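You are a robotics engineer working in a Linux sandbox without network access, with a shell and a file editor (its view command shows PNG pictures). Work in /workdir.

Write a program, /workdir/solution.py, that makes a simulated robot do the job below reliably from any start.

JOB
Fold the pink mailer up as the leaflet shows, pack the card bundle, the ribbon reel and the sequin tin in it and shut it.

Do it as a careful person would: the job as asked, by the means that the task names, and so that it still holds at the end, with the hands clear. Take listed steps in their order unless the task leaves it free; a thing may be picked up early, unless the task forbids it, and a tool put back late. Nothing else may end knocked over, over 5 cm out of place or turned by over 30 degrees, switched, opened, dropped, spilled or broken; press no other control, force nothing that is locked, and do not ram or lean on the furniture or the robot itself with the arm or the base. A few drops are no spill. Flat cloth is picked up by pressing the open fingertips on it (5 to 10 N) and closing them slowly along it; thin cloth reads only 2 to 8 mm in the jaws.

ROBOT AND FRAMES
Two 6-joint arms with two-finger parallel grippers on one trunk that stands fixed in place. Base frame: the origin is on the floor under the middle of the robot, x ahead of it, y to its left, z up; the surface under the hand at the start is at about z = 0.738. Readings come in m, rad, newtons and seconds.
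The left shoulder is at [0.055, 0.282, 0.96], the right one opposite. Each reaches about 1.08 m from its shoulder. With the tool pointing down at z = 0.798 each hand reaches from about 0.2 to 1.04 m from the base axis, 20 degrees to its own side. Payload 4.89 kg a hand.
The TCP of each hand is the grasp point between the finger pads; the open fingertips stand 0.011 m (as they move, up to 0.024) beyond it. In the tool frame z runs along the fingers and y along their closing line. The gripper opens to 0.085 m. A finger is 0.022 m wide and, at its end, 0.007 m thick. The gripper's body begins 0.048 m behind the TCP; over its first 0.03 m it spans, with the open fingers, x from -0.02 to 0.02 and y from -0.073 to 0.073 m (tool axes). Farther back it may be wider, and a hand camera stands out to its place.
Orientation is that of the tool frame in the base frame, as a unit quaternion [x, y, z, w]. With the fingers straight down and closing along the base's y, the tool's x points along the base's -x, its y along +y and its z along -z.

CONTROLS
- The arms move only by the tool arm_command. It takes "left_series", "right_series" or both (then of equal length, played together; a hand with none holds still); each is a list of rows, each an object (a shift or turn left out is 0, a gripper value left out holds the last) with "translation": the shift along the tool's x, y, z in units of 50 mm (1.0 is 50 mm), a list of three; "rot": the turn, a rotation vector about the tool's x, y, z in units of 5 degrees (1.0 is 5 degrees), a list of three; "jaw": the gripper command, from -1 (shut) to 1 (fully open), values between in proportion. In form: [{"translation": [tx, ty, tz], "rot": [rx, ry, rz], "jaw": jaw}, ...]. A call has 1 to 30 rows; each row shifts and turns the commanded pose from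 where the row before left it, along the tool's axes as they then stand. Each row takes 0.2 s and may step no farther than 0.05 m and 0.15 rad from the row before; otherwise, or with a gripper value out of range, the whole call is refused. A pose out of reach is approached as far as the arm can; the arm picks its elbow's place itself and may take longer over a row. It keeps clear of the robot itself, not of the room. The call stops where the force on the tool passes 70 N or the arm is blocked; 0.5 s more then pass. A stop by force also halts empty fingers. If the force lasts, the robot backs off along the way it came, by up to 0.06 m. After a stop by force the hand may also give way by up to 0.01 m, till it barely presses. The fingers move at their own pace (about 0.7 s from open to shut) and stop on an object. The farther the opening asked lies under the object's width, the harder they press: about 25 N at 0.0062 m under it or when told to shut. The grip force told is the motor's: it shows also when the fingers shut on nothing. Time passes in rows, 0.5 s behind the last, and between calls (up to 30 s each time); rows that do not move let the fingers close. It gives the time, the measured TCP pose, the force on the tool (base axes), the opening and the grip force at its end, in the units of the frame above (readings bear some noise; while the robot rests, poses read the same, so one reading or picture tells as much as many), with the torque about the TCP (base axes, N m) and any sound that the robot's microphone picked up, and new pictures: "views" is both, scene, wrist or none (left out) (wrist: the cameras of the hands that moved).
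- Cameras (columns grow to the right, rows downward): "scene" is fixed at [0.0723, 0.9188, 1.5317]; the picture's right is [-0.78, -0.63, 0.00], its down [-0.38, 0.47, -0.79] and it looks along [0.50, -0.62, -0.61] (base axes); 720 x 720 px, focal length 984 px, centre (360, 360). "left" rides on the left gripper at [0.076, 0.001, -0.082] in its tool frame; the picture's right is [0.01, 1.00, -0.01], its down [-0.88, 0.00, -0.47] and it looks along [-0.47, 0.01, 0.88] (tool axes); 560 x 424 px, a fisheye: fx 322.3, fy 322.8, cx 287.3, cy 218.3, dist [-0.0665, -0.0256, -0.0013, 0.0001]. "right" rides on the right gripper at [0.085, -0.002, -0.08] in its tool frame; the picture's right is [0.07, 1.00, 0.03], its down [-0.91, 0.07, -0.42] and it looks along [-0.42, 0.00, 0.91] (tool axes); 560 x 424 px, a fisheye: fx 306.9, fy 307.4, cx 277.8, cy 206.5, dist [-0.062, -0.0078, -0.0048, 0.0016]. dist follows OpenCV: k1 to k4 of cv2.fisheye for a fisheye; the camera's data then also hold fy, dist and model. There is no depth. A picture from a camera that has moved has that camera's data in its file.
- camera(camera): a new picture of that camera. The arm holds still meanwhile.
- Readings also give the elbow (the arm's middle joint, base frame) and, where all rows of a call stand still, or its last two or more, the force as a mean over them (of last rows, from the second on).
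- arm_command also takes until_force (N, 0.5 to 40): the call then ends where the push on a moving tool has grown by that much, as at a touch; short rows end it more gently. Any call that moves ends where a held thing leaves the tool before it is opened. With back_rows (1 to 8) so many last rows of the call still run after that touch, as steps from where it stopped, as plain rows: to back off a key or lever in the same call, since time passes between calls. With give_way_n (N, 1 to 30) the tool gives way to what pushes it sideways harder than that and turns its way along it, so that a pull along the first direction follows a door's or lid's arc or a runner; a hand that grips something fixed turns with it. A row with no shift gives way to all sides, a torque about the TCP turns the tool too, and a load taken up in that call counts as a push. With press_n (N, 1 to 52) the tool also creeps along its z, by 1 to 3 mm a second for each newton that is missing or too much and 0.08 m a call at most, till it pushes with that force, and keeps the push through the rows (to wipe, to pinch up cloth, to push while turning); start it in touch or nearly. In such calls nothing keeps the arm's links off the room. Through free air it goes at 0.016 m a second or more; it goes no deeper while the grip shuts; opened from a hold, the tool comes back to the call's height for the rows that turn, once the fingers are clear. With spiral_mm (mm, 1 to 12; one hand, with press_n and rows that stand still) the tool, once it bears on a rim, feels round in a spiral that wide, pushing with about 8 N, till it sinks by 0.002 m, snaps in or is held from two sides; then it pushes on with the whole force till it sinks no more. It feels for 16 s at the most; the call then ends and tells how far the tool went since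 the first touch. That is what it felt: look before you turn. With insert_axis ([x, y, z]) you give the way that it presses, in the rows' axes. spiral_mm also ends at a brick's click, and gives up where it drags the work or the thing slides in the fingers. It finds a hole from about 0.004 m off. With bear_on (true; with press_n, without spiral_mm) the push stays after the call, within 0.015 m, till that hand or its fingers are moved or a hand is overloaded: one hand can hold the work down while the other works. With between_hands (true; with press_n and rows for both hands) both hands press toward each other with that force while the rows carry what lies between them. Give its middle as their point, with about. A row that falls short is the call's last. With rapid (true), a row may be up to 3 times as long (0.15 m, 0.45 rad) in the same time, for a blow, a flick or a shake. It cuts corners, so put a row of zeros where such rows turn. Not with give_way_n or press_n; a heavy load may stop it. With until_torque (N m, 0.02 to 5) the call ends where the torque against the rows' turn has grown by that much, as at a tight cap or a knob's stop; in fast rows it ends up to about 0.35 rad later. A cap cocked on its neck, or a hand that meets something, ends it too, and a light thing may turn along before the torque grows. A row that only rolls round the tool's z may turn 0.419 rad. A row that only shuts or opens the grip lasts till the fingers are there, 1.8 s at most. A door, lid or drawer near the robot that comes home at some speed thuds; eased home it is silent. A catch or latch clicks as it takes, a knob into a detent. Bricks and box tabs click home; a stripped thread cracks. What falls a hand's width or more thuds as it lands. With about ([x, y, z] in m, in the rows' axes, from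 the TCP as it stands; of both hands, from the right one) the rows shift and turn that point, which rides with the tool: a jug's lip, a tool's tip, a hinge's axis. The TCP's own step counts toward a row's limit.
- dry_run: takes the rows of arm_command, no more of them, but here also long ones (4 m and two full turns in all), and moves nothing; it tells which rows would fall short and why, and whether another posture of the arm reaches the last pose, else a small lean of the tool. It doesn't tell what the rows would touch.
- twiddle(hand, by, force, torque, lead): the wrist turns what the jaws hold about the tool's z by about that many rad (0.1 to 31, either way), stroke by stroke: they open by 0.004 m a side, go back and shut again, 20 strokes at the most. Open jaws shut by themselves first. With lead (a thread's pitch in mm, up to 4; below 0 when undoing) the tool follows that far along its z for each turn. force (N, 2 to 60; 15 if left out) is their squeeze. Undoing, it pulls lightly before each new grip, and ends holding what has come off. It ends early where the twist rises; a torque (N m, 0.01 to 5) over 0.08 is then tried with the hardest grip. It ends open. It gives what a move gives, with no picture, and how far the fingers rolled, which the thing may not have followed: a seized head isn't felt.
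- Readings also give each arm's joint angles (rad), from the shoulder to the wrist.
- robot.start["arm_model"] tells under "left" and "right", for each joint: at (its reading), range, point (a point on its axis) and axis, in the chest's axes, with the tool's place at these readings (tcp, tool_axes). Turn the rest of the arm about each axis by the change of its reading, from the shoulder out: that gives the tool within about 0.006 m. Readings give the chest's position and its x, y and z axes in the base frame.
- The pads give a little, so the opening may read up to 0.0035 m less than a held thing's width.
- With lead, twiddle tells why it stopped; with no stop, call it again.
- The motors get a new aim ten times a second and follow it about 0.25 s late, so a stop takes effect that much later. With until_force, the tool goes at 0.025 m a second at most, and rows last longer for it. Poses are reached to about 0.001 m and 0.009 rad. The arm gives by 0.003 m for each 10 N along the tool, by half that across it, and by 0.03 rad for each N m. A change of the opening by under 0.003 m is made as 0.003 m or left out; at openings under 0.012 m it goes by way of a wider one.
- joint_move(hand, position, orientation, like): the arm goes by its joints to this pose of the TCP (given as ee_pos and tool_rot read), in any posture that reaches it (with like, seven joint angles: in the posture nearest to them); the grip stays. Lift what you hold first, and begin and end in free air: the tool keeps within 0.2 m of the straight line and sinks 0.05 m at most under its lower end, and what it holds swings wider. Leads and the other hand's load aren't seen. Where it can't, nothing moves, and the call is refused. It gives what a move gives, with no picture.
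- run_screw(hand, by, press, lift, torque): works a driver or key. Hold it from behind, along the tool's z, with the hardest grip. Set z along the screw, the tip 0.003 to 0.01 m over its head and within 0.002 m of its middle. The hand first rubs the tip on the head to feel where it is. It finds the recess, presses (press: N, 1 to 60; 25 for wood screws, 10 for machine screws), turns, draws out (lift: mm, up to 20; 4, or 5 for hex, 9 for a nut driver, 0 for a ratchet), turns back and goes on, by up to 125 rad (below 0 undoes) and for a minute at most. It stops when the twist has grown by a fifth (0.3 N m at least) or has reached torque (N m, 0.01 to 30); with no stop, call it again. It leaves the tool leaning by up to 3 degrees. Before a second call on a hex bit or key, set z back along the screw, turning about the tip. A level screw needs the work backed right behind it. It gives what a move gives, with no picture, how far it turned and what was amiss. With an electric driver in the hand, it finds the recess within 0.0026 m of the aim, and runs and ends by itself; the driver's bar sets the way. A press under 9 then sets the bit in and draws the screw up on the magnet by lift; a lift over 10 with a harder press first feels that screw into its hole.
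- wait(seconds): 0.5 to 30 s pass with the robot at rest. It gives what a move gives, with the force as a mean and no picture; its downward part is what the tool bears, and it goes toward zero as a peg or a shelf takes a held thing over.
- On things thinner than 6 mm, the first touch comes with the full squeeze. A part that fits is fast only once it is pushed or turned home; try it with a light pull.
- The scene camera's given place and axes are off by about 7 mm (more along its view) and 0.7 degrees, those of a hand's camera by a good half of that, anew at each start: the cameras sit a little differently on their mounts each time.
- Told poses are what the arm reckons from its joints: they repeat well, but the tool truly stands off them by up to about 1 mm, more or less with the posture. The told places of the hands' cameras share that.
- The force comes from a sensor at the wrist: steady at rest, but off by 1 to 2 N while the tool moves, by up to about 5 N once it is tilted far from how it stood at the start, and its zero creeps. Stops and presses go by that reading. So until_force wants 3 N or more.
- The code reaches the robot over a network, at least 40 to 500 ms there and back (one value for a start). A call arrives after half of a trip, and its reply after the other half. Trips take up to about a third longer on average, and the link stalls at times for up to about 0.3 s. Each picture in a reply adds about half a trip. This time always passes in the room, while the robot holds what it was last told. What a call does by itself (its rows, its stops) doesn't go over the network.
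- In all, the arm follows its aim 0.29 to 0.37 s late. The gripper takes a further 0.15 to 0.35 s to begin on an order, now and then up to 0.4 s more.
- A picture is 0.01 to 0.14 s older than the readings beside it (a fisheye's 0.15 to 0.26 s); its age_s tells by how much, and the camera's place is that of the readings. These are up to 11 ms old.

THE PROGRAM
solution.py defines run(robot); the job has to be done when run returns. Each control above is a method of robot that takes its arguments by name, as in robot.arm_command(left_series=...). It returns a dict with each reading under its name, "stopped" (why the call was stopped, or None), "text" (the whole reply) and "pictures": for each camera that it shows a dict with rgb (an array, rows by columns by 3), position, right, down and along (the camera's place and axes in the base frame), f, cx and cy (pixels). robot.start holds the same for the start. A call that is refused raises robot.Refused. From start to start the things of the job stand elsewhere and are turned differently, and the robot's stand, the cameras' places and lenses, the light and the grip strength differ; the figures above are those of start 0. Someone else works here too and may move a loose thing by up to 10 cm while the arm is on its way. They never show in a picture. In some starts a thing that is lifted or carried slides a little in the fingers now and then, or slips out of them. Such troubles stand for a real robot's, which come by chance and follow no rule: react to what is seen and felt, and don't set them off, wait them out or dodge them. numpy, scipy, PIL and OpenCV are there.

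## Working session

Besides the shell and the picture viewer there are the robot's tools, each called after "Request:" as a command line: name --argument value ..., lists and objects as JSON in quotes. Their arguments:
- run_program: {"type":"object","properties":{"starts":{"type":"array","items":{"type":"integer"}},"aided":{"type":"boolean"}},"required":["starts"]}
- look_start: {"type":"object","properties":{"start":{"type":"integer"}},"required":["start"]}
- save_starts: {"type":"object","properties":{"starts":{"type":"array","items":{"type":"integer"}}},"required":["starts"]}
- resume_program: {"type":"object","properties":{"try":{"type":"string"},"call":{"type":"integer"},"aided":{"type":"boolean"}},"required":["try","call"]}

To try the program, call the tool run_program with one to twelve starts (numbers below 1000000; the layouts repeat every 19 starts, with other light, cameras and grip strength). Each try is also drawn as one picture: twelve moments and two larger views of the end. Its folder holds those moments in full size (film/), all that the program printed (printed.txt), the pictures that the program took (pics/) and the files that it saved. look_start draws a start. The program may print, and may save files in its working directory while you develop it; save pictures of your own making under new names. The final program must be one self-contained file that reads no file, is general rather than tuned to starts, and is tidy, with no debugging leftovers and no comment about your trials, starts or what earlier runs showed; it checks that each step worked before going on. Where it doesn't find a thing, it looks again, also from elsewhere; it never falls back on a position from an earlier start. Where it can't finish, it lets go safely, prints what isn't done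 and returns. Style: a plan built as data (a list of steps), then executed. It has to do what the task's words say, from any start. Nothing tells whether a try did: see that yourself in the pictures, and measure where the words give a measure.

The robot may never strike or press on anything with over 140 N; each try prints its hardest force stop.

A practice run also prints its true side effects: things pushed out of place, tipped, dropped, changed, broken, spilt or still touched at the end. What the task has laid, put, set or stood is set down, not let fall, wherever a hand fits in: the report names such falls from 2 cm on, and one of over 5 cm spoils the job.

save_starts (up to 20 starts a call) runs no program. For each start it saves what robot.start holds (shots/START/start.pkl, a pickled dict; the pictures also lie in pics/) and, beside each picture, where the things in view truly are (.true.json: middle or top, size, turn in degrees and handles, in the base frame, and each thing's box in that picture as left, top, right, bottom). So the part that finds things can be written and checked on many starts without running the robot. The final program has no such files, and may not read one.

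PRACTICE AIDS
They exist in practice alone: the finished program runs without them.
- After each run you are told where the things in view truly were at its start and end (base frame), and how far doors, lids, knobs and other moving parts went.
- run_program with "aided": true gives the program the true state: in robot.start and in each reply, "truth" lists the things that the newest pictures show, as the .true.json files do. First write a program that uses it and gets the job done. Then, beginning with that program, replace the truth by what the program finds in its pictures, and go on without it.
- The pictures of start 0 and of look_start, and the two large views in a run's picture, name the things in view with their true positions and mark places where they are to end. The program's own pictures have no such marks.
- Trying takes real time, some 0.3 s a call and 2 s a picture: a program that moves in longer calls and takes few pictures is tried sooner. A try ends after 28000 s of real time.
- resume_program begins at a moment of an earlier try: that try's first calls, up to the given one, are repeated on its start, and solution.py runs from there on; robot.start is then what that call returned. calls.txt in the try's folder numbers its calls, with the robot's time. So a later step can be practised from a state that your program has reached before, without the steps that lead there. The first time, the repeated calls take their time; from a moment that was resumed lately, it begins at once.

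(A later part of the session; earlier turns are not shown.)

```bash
    All keep clear of where the lid's wings and its tuck flap come down.
    """
    mailer, side = job.mailer, job.near
    bundle, reel, tin = (job.gifts[each].width / 2 for each in (BUNDLE, REEL, TIN))
    if name == BUNDLE:
        return np.array([0.002, side * (bundle + 0.007), BOARD]), 18
    stagger = min(0.018, mailer.length / 2 - 0.032 - reel - tin)
    spare = mailer.width - 0.007 - reel - tin - np.sqrt((reel + tin) ** 2 - stagger ** 2)
    if name == REEL:
        return np.array([mailer.width / 2 - 0.002 - spare / 5 - reel, -side * (tin + 0.007 + stagger), BOARD]), 26
    return np.array([0.005 + spare / 2.5 + tin - mailer.width / 2, -side * (tin + 0.007), BOARD]), 3


def grip_pose(gift, camera_heading, lean):
    """The pose of a hand that has a lying gift in its jaws."""
    way = toward(camera_heading)
    height = GRIP_HEIGHT + PAD_HALF * np.sin(np.radians(lean)) / 2
    return tip_pose(gift.top + UP * (height - GIFT_HEIGHT), tool_axes(way, way, lean), gift.width)


def setting_pose(job, name):
    """The pose in which a hand has just set a gift down in its berth."""
    (spot, lean), gift = berth(job, name), job.gifts[name]
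    level = grip_pose(replace(gift, top=spot + UP * GIFT_HEIGHT), 180, lean)
    side = np.sign(spot[1])
    edge, tilt = spot - side * V * gift.width / 2, turn(U, side * TILT)
    return Pose(job.mailer.world(edge + tilt @ (level.at - edge)), job.mailer.axes @ tilt @ level.axes)


def choose_grip(job, name):
    """The hand and the camera's heading that take a gift with the most room to spare."""
    arms, gift, lean = job.arms, job.gifts[name], berth(job, name)[1]
    setting = setting_pose(job, name)

    def room(choice):
        side, camera_heading = choice
        pose = grip_pose(gift, camera_heading, lean).opened(gift.width + 0.02)
        balls, radii = arms.bulk(side, pose)
        gaps = [np.linalg.norm(balls - other.top, axis=1) - other.length / 2
                for other in job.gifts.values() if other is not gift] + [job.mailer.distances(balls)]
        spare = min(arms.slack(side, [pose, pose.backed(0.1), setting, setting.backed(0.1)]), np.min(gaps - radii))
        return min(spare, 0.015) + 0.002 * (side == job.near) - 1e-5 * abs(wrapped(camera_heading - job.mailer.yaw - 180))

    headings = range(0, 360, 15) if gift.yaw is None else (gift.yaw, gift.yaw + 180)
    return max(((side, each) for side in HAND for each in headings), key=room)


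def aloft(job, side):
    """A pose high over the hand's first place, with its camera on the mailer."""
    arms, target = job.arms, job.mailer.origin + UP * 0.05
    out = unit((arms.home[side].at - target) * (1, 1, 0))
    return view_pose(job, side, target, out * 0.3 + arms.homeward(side, target) * 0.1 + UP * 0.56, out)


def way_round(job, start, goal):
    """A path between a pose over a gift and one over the open mailer that passes wide of the lid's wings."""
    mailer = job.mailer
    u, v, _ = mailer.local(start.at)
    wide = np.sign(v) * max(abs(v), mailer.length / 2 + 0.16)
    height = mailer.local(goal.at)[2]
    corners = [(u, wide, height), (-0.02, wide, height)] if u > -0.02 else [(u, v, height)] * 2
    return [start, start._replace(at=mailer.world(corners[0])), goal._replace(at=mailer.world(corners[1])), goal]


def pack(job, name):
    arms, mailer = job.arms, job.mailer
    gift, lean = job.gifts[name], berth(job, name)[1]
    side, camera_heading = choose_grip(job, name)
    if side * mailer.local(gift.top)[1] < 0:
        arms.travel({-side: [aloft(job, -side)]})
    grip = grip_pose(gift, camera_heading, lean).opened(gift.width + 0.02)
    high = mailer.origin[2] + mailer.top + 0.04
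    hover = grip.backed(0.1)
    setting = setting_pose(job, name)
    over = setting.backed(mailer.height + 0.035)
    arms.travel({side: way_round(job, hover, over.shifted(UP * 0.03).opened(hover.opening))[::-1]}, rest=2, views="wrist")
    arms.travel({side: [grip.backed(0.02)]})
    arms.move({side: [grip]})
    arms.move({side: [grip.opened(gift.width - 0.01)]})
    arms.move({side: way_round(job, grip.shifted(UP * 0.03).opened(None), over)}, step=0.03)
    arms.move({side: [setting]})
    arms.set_jaws(side, gift.width + 0.008)
    arms.travel({side: [over, standby(job, side)]})
    gift.top = mailer.world(berth(job, name)[0] + UP * GIFT_HEIGHT)
    confirm(job, {})
E
cat > src/g_lid.py <<'E'


# ----------------------------------------------------------------- the lid

def tuck_grips(job, side, angles):
    """The poses of a hand that has the upright lid's tuck flap in its jaws at these angles."""
    mailer = job.mailer
    point = [mailer.tuck_line + mailer.tuck_length - 0.032, side * (mailer.wing_line - 0.037), BOARD / 2]
    slant = mailer.folds[BACK] + mailer.folds.get(LID, 0) - 90
    return job.arms.easiest(side, ([mailer.pose(mailer.folded(TUCK, point, {TUCK: angle}),
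                                                turn(-V, slant + angle) @ tool_axes(side * V, side * V, lean))
                                    for angle in angles] for lean in (20, 35, 50)))


def wing_sweep(mailer, side, last):
    """The poses in which a fingertip swings a wing of the upright lid in to this angle."""
    point = [mailer.lid_line + 0.62 * mailer.width, side * (mailer.wing_line + mailer.wing_depth - 0.016), 0]
    poses = []
    for angle in (-30, *np.linspace(0, last, 9)):
        forward, outward = np.interp(angle, (0, 150), (8, 30)), np.interp(angle, (60, 160), (35, 10))
        poses.append(pushing(mailer, ("wing", side), point, angle, turn(-V, forward) @ tool_axes(-U, side * V, outward)))
    return poses


def fold_wing(job, side):
    """The other hand steadies the lid by its tuck flap."""
    arms, mailer = job.arms, job.mailer
    sweep, (grip,) = wing_sweep(mailer, side, 165), tuck_grips(job, -side, [0])
    approach(job, {-side: grip.opened(0.05), side: sweep[0]}, 0.07)
    pinch(job, -side, grip, "the tuck flap")
    arms.move({side: sweep[1:]}, step=0.015)
    arms.wait(SETTING_TIME)
    arms.move({side: sweep[-2:3:-1]}, step=0.03)
    arms.set_jaws(-side, 0.04)
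    confirm(job, {("wing", side): 95})


def hold_rim(job, side):
    """Sets two fingertips on a side wall, clear of the lid, and leaves them pressing."""
    mailer = job.mailer
    spot = [-0.01, side * (mailer.length / 2 + 0.005), mailer.height + 0.009]
    approach(job, {side: mailer.pose(spot, tool_axes(side * V, side * V, 22), 0.05)})
    job.arms.bear_down(side, 30)


def fold_tuck(job):
    arms, side = job.arms, -job.near
    grips = tuck_grips(job, side, np.linspace(0, 88, 12))
    hold_rim(job, -side)
    approach(job, {side: grips[0].opened(0.05)}, 0.07)
    pinch(job, side, grips[0], "the tuck flap")
    arms.move({side: grips[1:]})
    arms.wait(SETTING_TIME)
    arms.move({side: grips[:5:-1]})
    arms.set_jaws(side, 0.045)
    confirm(job, {TUCK: 50})


def shut_lid(job):
    """One open finger bends the tuck flap in behind the front wall, and the other one presses the lid down."""
    arms, mailer, side = job.arms, job.mailer, job.near
    radius, flap, inside = mailer.tuck_line - mailer.lid_line, mailer.tuck_length, mailer.width - 0.014
    tuck = np.degrees(np.arccos((inside ** 2 - radius ** 2 - flap ** 2) / (2 * radius * flap)))
    entry = 90 - heading(radius * U + flap * toward(tuck))
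    on_flap, on_lid = U * (mailer.tuck_line + 0.62 * flap), U * (mailer.tuck_line - 0.8 * flap)
    across = mailer.folded(LID, on_lid, {LID: entry}) - mailer.folded(TUCK, on_flap, {LID: entry, TUCK: tuck})
    opening, lean = np.linalg.norm(across), heading(across[::2])

    def guiding(lid, angle):
        slant = lean + max(0, lid - entry)
        back_of_finger = PAD_THICK * np.interp(lid + angle - slant, (75, 105), (1, 0))
        point = mailer.folded(TUCK, on_flap, {LID: lid, TUCK: angle})
        return mailer.pose(point + turn(-V, slant) @ U * (back_of_finger + opening / 2),
                           tool_axes(side * V, -U, slant), opening)

    def pressing(lid, slant, width):
        point = mailer.folded(LID, on_lid, {LID: lid})
        return mailer.pose(point - turn(-V, slant) @ U * width / 2, tool_axes(side * V, -U, slant), width)

    hold_rim(job, -side)
    approach(job, {side: guiding(0, 25)}, 0.04)
    arms.move({side: [guiding(*way) for way in ((0, 45), (4, 60), (8, 80), (12, 100))]}, step=0.006)
    arms.move({side: [guiding(lid, 100) for lid in np.linspace(20, entry - 10, 5)]}, step=0.01)
    arms.move({side: [guiding(entry + past, tuck) for past in (-6, 0, 7)]}, step=0.004)
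    arms.move({side: [pressing(entry + 9, 12, opening)]}, step=0.004)
    arms.move({side: [pressing(lid, 5, opening + 0.015) for lid in np.linspace(entry + 10, 86, 5)]}, step=0.004)
    arms.feel(side, -UP * 0.02, 10)
    arms.wait(SETTING_TIME)
    arms.move({side: [arms.aim[side].shifted(UP * 0.02)]}, step=0.005)
    confirm(job, {LID: 90, TUCK: 90})
E
cat > src/h_plan.py <<'E'


# ---------------------------------------------------------------- the plan

PLAN = [
    ("turn the blank toward the robot", face_the_robot),
    ("raise the back wall", raise_back_wall),
    ("slide the mailer to where both hands have room", make_room),
    ("raise the front wall", raise_front_wall),
    ("fold the left ears in", fold_ears, LEFT),
    ("fold the right ears in", fold_ears, RIGHT),
    ("raise the left side wall", raise_side_wall, LEFT),
    ("raise the right side wall", raise_side_wall, RIGHT),
    ("roll the right side wall over", roll_side_wall, RIGHT),
    ("roll the left side wall over", roll_side_wall, LEFT),
    ("pack the card bundle", pack, BUNDLE),
    ("pack the ribbon reel", pack, REEL),
    ("pack the sequin tin", pack, TIN),
    ("fold the lid's left wing", fold_wing, LEFT),
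    ("fold the lid's right wing", fold_wing, RIGHT),
    ("fold the tuck flap", fold_tuck),
    ("shut the lid", shut_lid),
]
E
python3 - <<'E'
import scipy; print(scipy.__version__)
p='/workdir/dev/mock.py'; s=open(p).read()
s=s[:s.index('class Mock:')]+'''sys.path.insert(0,'/workdir/dev')
import lib,body
from lib import S
class Mock:
    class Refused(Exception): pass
    def __init__(s,n,collide=False):
        s.start=pickle.load(open(f'/workdir/shots/{n}/start.pkl','rb')); s.T={**lib.truth(n+19),**lib.truth(n)}; s.collide=collide
        s.arm={h:Arm(s.start['arm_model'][h],np.array(s.start['chest position'])) for h in ('left','right')}; s.t=0; s.w={}; s.k=0; s.rec=[]
    def where(s):
        f=sys._getframe(); s.travel=False
        while f.f_back.f_code.co_name!='play': s.travel|=f.f_code.co_name=='travel'; f=f.f_back
        s.at=f'{s.step}:{f.f_lineno-f.f_code.co_firstlineno}'
    def worst(s,k,v):
        k=(s.step,k)
        if k not in s.w or v<s.w[k][0]: s.w[k]=(v,s.at)
    def reply(s,stopped=None,F=None):
        r={'stopped':stopped,'text':'click','time':s.t,'pictures':{}}; s.k+=1
        for h,a in s.arm.items():
            r[h+'_ee_pos']=a.p.copy(); r[h+'_tool_rot']=Rot.from_matrix(a.R).as_quat(); r[h+'_opening']=max(a.o+.01*(a.o>.03 and 'pack' in s.step),0.002); r[h+'_wrist_torque']=np.zeros(3)
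            r[h+'_ft_force']=np.array([0,0,F]) if F else s.job.mailer.axes@[(3 if 'back' in s.step else -3)*(not s.travel),0,0]
        return r
    def wait(s,seconds): s.t+=seconds+.3; return s.reply()
    def camera(s,camera): s.t+=.4; return s.reply()
    def arm_command(s,**k):
        ser={h:k[h+'_series'] for h in s.arm if h+'_series' in k}; n=len(next(iter(ser.values()))); s.where(); m=s.job.mailer
        if 'until_force' in k: n=max(1,n-6)
        for i in range(n):
            for h,rows in ser.items():
                a=s.arm[h]; r=rows[i]; d=np.array(r.get('translation',[0,0,0]))*.05; w=np.radians(5*np.array(r.get('rot',[0,0,0])))
                assert np.linalg.norm(d)<=.05 and np.linalg.norm(w)<=.15
                a.p=a.p+a.R@d; a.R=a.R@Rot.from_rotvec(w).as_matrix()
                if 'jaw' in r: a.o=(r['jaw']+1)*.0425
            for h,a in s.arm.items():
                if h in ser or not hasattr(a,'S'):
                    sd=1 if h=='left' else -1; s.rec.append((s.at,sd,m.local(a.p),m.axes.T@a.R))
                    s.worst('ik'+h[0],-a.solve()*1000); s.worst('lim'+h[0],np.degrees(np.minimum(a.q-a.lim[:,0],a.lim[:,1]-a.q).min())); s.worst('sing'+h[0],np.degrees(min(a.q[4],np.pi-a.q[4])))
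                    s.worst('table'+h[0],((a.S[8:-4,2]-a.S[8:-4,3]).min()-m.origin[2])*1000); s.worst('slack'+h[0],1000*s.job.arms.slack(sd,[S.Pose(a.p,a.R)]))
                    s.worst('armcard'+h[0],1000*(m.distances(a.S[5:-12,:3])-a.S[5:-12,3]).min())
                    for nm in ('mug','spray bottle','succulent','leaflet')+(() if 'pack' in s.step or s.packed else (S.BUNDLE,S.REEL,S.TIN,'gift board')):
                        if nm in s.T:
                            t=s.T[nm]; P=a.S if nm in('mug','spray bottle','succulent','leaflet') else np.c_[a.p+body.cloud(int(a.o*1000))[0]@a.R.T,np.zeros(len(body.cloud(int(a.o*1000))[0]))]
                            q=np.abs((P[:,:3]-t['centre'])@S.turn(S.UP,t['yaw']))-np.array(t['size'])/2
                            s.worst('thing'+nm[:4],1000*(np.linalg.norm(np.maximum(q,0),axis=1)-P[:,3]).min())
                    if s.collide:
                        for (part,panel),d in body.near(m,S.PANELS,a.p,a.R,a.o,None,.003).items():
                            if s.travel or part not in('pad',): s.worst(f'hit{s.at.split(":")[1]}{"T" if s.travel else "m"} {h[0]}.{part}-{body.pname(panel)}',d*1000)
            A,B=s.arm['left'].S,s.arm['right'].S
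            s.worst('gap',(np.linalg.norm(A[:,None,:3]-B[None,:,:3],axis=2)-A[:,None,3]-B[None,:,3]).min()*1000)
        s.t+=n*.2+.8
        return s.reply('as much as was asked' if 'until_force' in k else None,k.get('press_n'))
TH={'ik':-1,'lim':8,'sing':20,'table':15,'gap':15,'slack':5,'armcard':12,'thing':15,'hit':3}
def play(a,collide=False,only=None):
    a=[float(x) for x in str(a).split(',')]; n=int(a[0]); m=Mock(n,collide); job=m.job=S.Job(S.Arms(m),lib.true_mailer(n)); m.packed=False; out=''
    if a[1:]: job.mailer.origin[:2]=a[1:3]; job.mailer.yaw=a[3]
    for k in (S.BUNDLE,S.REEL,S.TIN): t=m.T[k]; job.gifts[k]=S.Gift(k,np.add(t['centre'],[0,0,t['size'][2]/2]),*t['size'][:2],t['yaw'] if k==S.BUNDLE else None)
    exec(open('/workdir/dev/mockpatch.py').read(),S.__dict__)
    for text,f,*args in S.PLAN:
        m.step=f.__name__.replace('raise_','').replace('_wall','').replace('fold_','')+''.join(str(x)[:2] for x in args); m.packed|='pack' in m.step
        try: f(job,*args)
        except S.Failed as e: out+=f' FAILED {m.step} {e}'; break
        if m.step==only: break
    last=None
    for (st,k),(v,at) in m.w.items():
        if v<next(t for p,t in TH.items() if k.startswith(p)):
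            out+=(('\\n   ' if collide else ' |')+st if st!=last else '')+f' {k}={v:.0f}'+('' if k[:3]=='hit' else '@'+at.split(':')[1]); last=st
    print(a,np.round(job.mailer.origin[:2],2),round(job.mailer.yaw),f't={m.t:.0f}',out,flush=True); return m
def one(a): play(a,'-c' in sys.argv,os.environ.get('ONLY'))
if __name__=='__main__':
    import multiprocessing
    multiprocessing.Pool(2).map(one,[a for a in sys.argv[1:] if a!='-c'] or range(19),1)
'''
s=s.replace("import sys,os,pickle","import os; os.environ['OPENBLAS_NUM_THREADS']='1'\nimport sys,pickle")
open(p,'w').write(s)
open('/workdir/dev/mockpatch.py','w').write('')
E
time dev/mock.py
```

```text
1.16.1
[0.0] [0.6  0.19] 17 t=465  |ears1 tablel=8@13 |ears-1 thingcard=0@12 thingribb=8@12 tabler=8@13
[1.0] [0.64 0.17] 15 t=467  |ears1 tablel=8@13 |ears-1 tabler=8@13 |side-1 thingsequ=11@12 |packca ikr=-321@11 limr=0@11 tabler=-120@14 slackr=-46@11 thingmug=-24@14
[2.0] [0.71 0.21] 17 t=483  |back slackl=-0@7 |packse slackl=-8@11 |wing1 limr=3@10 slackr=-12@10 |tuck slackr=-7@4
[3.0] [0.54 0.06] 7 t=467  |back slackr=3@7 |ears1 tablel=11@13 |ears-1 thingcard=0@12 thingribb=2@13 thingsequ=4@12 tabler=11@13 |side-1 thingribb=4@12 |roll_side-1 thingribb=12@10
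[4.0] [0.54 0.22] 22 t=470  |back thingcard=13@10 thinggift=8@10 |make_room armcardl=8@3 armcardr=-42@3 |front gap=14@17 |ears1 tablel=9@13 slackl=1@17 |ears-1 thingcard=0@13 thingsequ=13@12 thinggift=10@12 tabler=9@13 |side-1 thinggift=5@16
[5.0] [0.68 0.25] 20 t=479  |back gap=12@4 |front gap=14@17 |packse ikr=-80@11 limr=0@11 slackr=-18@11 |wing1 ikr=-73@10 limr=0@4 slackr=-19@10 |tuck ikr=-17@4 limr=0@4 slackr=-13@4
[6.0] [0.76 0.2 ] 15 t=477  |make_room armcardl=5@3 |ears-1 thingsequ=6@13 |side-1 thingsequ=1@16 thinggift=1@12 |roll_side-1 thingsequ=10@10 |wing1 ikr=-257@10 limr=0@4 slackr=-39@10 armcardr=-15@5 |wing-1 ikr=-29@4 limr=0@4 slackr=-14@4 |tuck ikr=-260@4 limr=0@4 slackr=-34@4
[7.0] [0.57 0.38] 33 t=479  |make_room armcardr=12@3 |ears1 tablel=14@13 slackr=-0@7 |ears-1 tabler=14@13 slackr=3@12 |packse ikl=-220@15 liml=0@11 tablel=6@15 slackl=-29@11 armcardl=-1@15 |wing1 ikr=-437@10 limr=0@4 tabler=-80@10 slackr=-67@10 armcardr=11@5 |wing-1 ikr=-303@4 limr=0@4 tabler=-41@4 slackr=-37@4 |tuck ikr=-401@4 limr=0@4 tabler=-62@5 slackr=-61@4
[8.0] [0.54 0.07] 7 t=484  |make_room armcardl=-12@3 armcardr=6@3 |front gap=11@17 |packca slackl=1@15
[9.0] [0.54 0.18] 19 t=492  |make_room armcardr=6@3 |front gap=11@17 |ears-1 thingspra=4@12 thingcard=0@12 |side-1 thingspra=-39@12 thingribb=11@12 |roll_side-1 thingspra=10@10
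[10.0] [0.54 0.12] 13 t=500  |make_room armcardl=-9@3 armcardr=-39@3 |front gap=9@17 |ears1 tablel=9@13 |ears-1 tabler=9@13 |side-1 thingcard=15@16
[11.0] [0.54 0.1 ] 10 t=498  |ears-1 thingsequ=15@12 |packca ikl=-125@15 liml=0@15 slackl=-24@15
[12.0] [0.57 0.2 ] 20 t=469  |back liml=7@15 slackl=-36@15 |front gap=13@17 |ears1 tablel=13@13 |ears-1 thingcard=0@12 thingribb=1@12 tabler=13@13
[13.0] [0.54 0.12] 13 t=478  |back ikr=-130@7 limr=0@7 tabler=-23@7 slackr=-26@7 |front gap=12@17 |ears-1 thingcard=15@12
[14.0] [0.54 0.27] 27 t=476  |back slackr=-3@7 |make_room armcardl=-44@3 armcardr=-10@3 |ears1 tablel=14@13 slackl=-6@12 |ears-1 thingcard=12@12 thingsequ=9@12 thinggift=14@13 tabler=14@13 |side-1 thinggift=2@12
[15.0] [0.54 0.09] 10 t=472  |back thingcard=4@10 thinggift=7@10 |make_room armcardr=9@3 |ears-1 thingcard=5@12 thingsequ=0@13 |side-1 thingsequ=0@12 thinggift=1@12 |roll_side-1 thingsequ=8@10
[16.0] [0.54 0.2 ] 20 t=474  |back ikr=-63@7 limr=0@7 slackr=-17@7 |front gap=12@17 |ears1 tablel=14@13 |ears-1 thingcard=0@13 thingribb=13@12 thinggift=13@13 tabler=14@13 |side-1 thingcard=0@12 thingribb=15@16 thinggift=0@12 |roll_side-1 thingcard=5@10
[17.0] [0.65 0.26] 21 t=482  |back gap=6@4 |make_room armcardr=-19@3 |ears-1 thingcard=14@12 |packse slackr=-3@11 |wing1 slackr=-8@10 |tuck slackr=-2@4
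[18.0] [0.54 0.07] 8 t=477  |make_room armcardl=-8@3 |front gap=14@17 |side-1 thingsequ=14@16
real	1m13.222s
user	2m18.488s
sys	0m0.350s
```

```bash
cd /workdir && ls -la . src dev old && wc -l src/* dev/*.py
```

```text
.:
total 104
drwxr-xr-x  9 agent agent  4096 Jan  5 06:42 .
drwxr-xr-x 22 root  root   4096 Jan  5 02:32 ..
drwxr-xr-x  2 agent agent  4096 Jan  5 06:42 dev
drwxr-xr-x  2 agent agent  4096 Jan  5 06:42 old
drwxr-xr-x  2 agent agent  4096 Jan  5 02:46 pics
drwxr-xr-x 52 agent agent  4096 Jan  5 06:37 runs
drwxr-xr-x 41 agent agent  4096 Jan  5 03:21 shots
-rw-r--r--  1 agent agent 58029 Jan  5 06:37 solution.py
drwxr-xr-x  2 agent agent  4096 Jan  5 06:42 src
drwxr-xr-x  3 agent agent  4096 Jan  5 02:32 start0

dev:
total 76
drwxr-xr-x 2 agent agent 4096 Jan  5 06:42 .
drwxr-xr-x 9 agent agent 4096 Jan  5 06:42 ..
-rwxr-xr-x 1 agent agent 1622 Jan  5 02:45 base0.py
-rwxr-xr-x 1 agent agent 4128 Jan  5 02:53 base1.py
-rw-r--r-- 1 agent agent 2718 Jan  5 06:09 body.py
-rwxr-xr-x 1 agent agent  628 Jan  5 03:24 build.py
-rwxr-xr-x 1 agent agent  955 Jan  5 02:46 cam.py
-rwxr-xr-x 1 agent agent  653 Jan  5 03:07 e1.py
-rwxr-xr-x 1 agent agent 1427 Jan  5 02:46 geo.py
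-rwxr-xr-x 1 agent agent 5924 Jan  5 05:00 hooks.py
-rwxr-xr-x 1 agent agent   88 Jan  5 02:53 l
-rw-r--r-- 1 agent agent 2489 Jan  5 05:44 lib.py
-rwxr-xr-x 1 agent agent  596 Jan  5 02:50 m.py
-rwxr-xr-x 1 agent agent 7224 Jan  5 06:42 mock.py
-rw-r--r-- 1 agent agent    0 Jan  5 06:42 mockpatch.py
-rwxr-xr-x 1 agent agent  127 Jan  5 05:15 p
-rw-r--r-- 1 agent agent 1297 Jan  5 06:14 plot.py

old:
total 60
drwxr-xr-x 2 agent agent  4096 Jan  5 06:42 .
drwxr-xr-x 9 agent agent  4096 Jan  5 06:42 ..
-rw-r--r-- 1 agent agent 10424 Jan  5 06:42 a_core.py
-rw-r--r-- 1 agent agent  5738 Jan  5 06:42 b_mailer.py
-rw-r--r-- 1 agent agent  7675 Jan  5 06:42 c_vision.py
-rw-r--r-- 1 agent agent 15140 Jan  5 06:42 d_fold.py
-rw-r--r-- 1 agent agent  4752 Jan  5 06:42 f_lid.py

src:
total 80
drwxr-xr-x 2 agent agent  4096 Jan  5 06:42 .
drwxr-xr-x 9 agent agent  4096 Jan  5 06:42 ..
-rw-r--r-- 1 agent agent 12314 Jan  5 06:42 a_core.py
-rw-r--r-- 1 agent agent  6514 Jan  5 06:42 b_mailer.py
-rw-r--r-- 1 agent agent  7675 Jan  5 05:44 c_vision.py
-rw-r--r-- 1 agent agent  2655 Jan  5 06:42 d_moves.py
-rw-r--r-- 1 agent agent 14821 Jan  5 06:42 e_fold.py
-rw-r--r-- 1 agent agent  4809 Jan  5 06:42 f_pack.py
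-rw-r--r-- 1 agent agent  4510 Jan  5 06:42 g_lid.py
-rw-r--r-- 1 agent agent   945 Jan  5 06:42 h_plan.py
  269 src/a_core.py
  159 src/b_mailer.py
  150 src/c_vision.py
   69 src/d_moves.py
  297 src/e_fold.py
   97 src/f_pack.py
   90 src/g_lid.py
   23 src/h_plan.py
   38 dev/base0.py
   83 dev/base1.py
   35 dev/body.py
   11 dev/build.py
   17 dev/cam.py
   12 dev/e1.py
   25 dev/geo.py
   87 dev/hooks.py
   36 dev/lib.py
   13 dev/m.py
   97 dev/mock.py
    0 dev/mockpatch.py
   17 dev/plot.py
 1625 total
```

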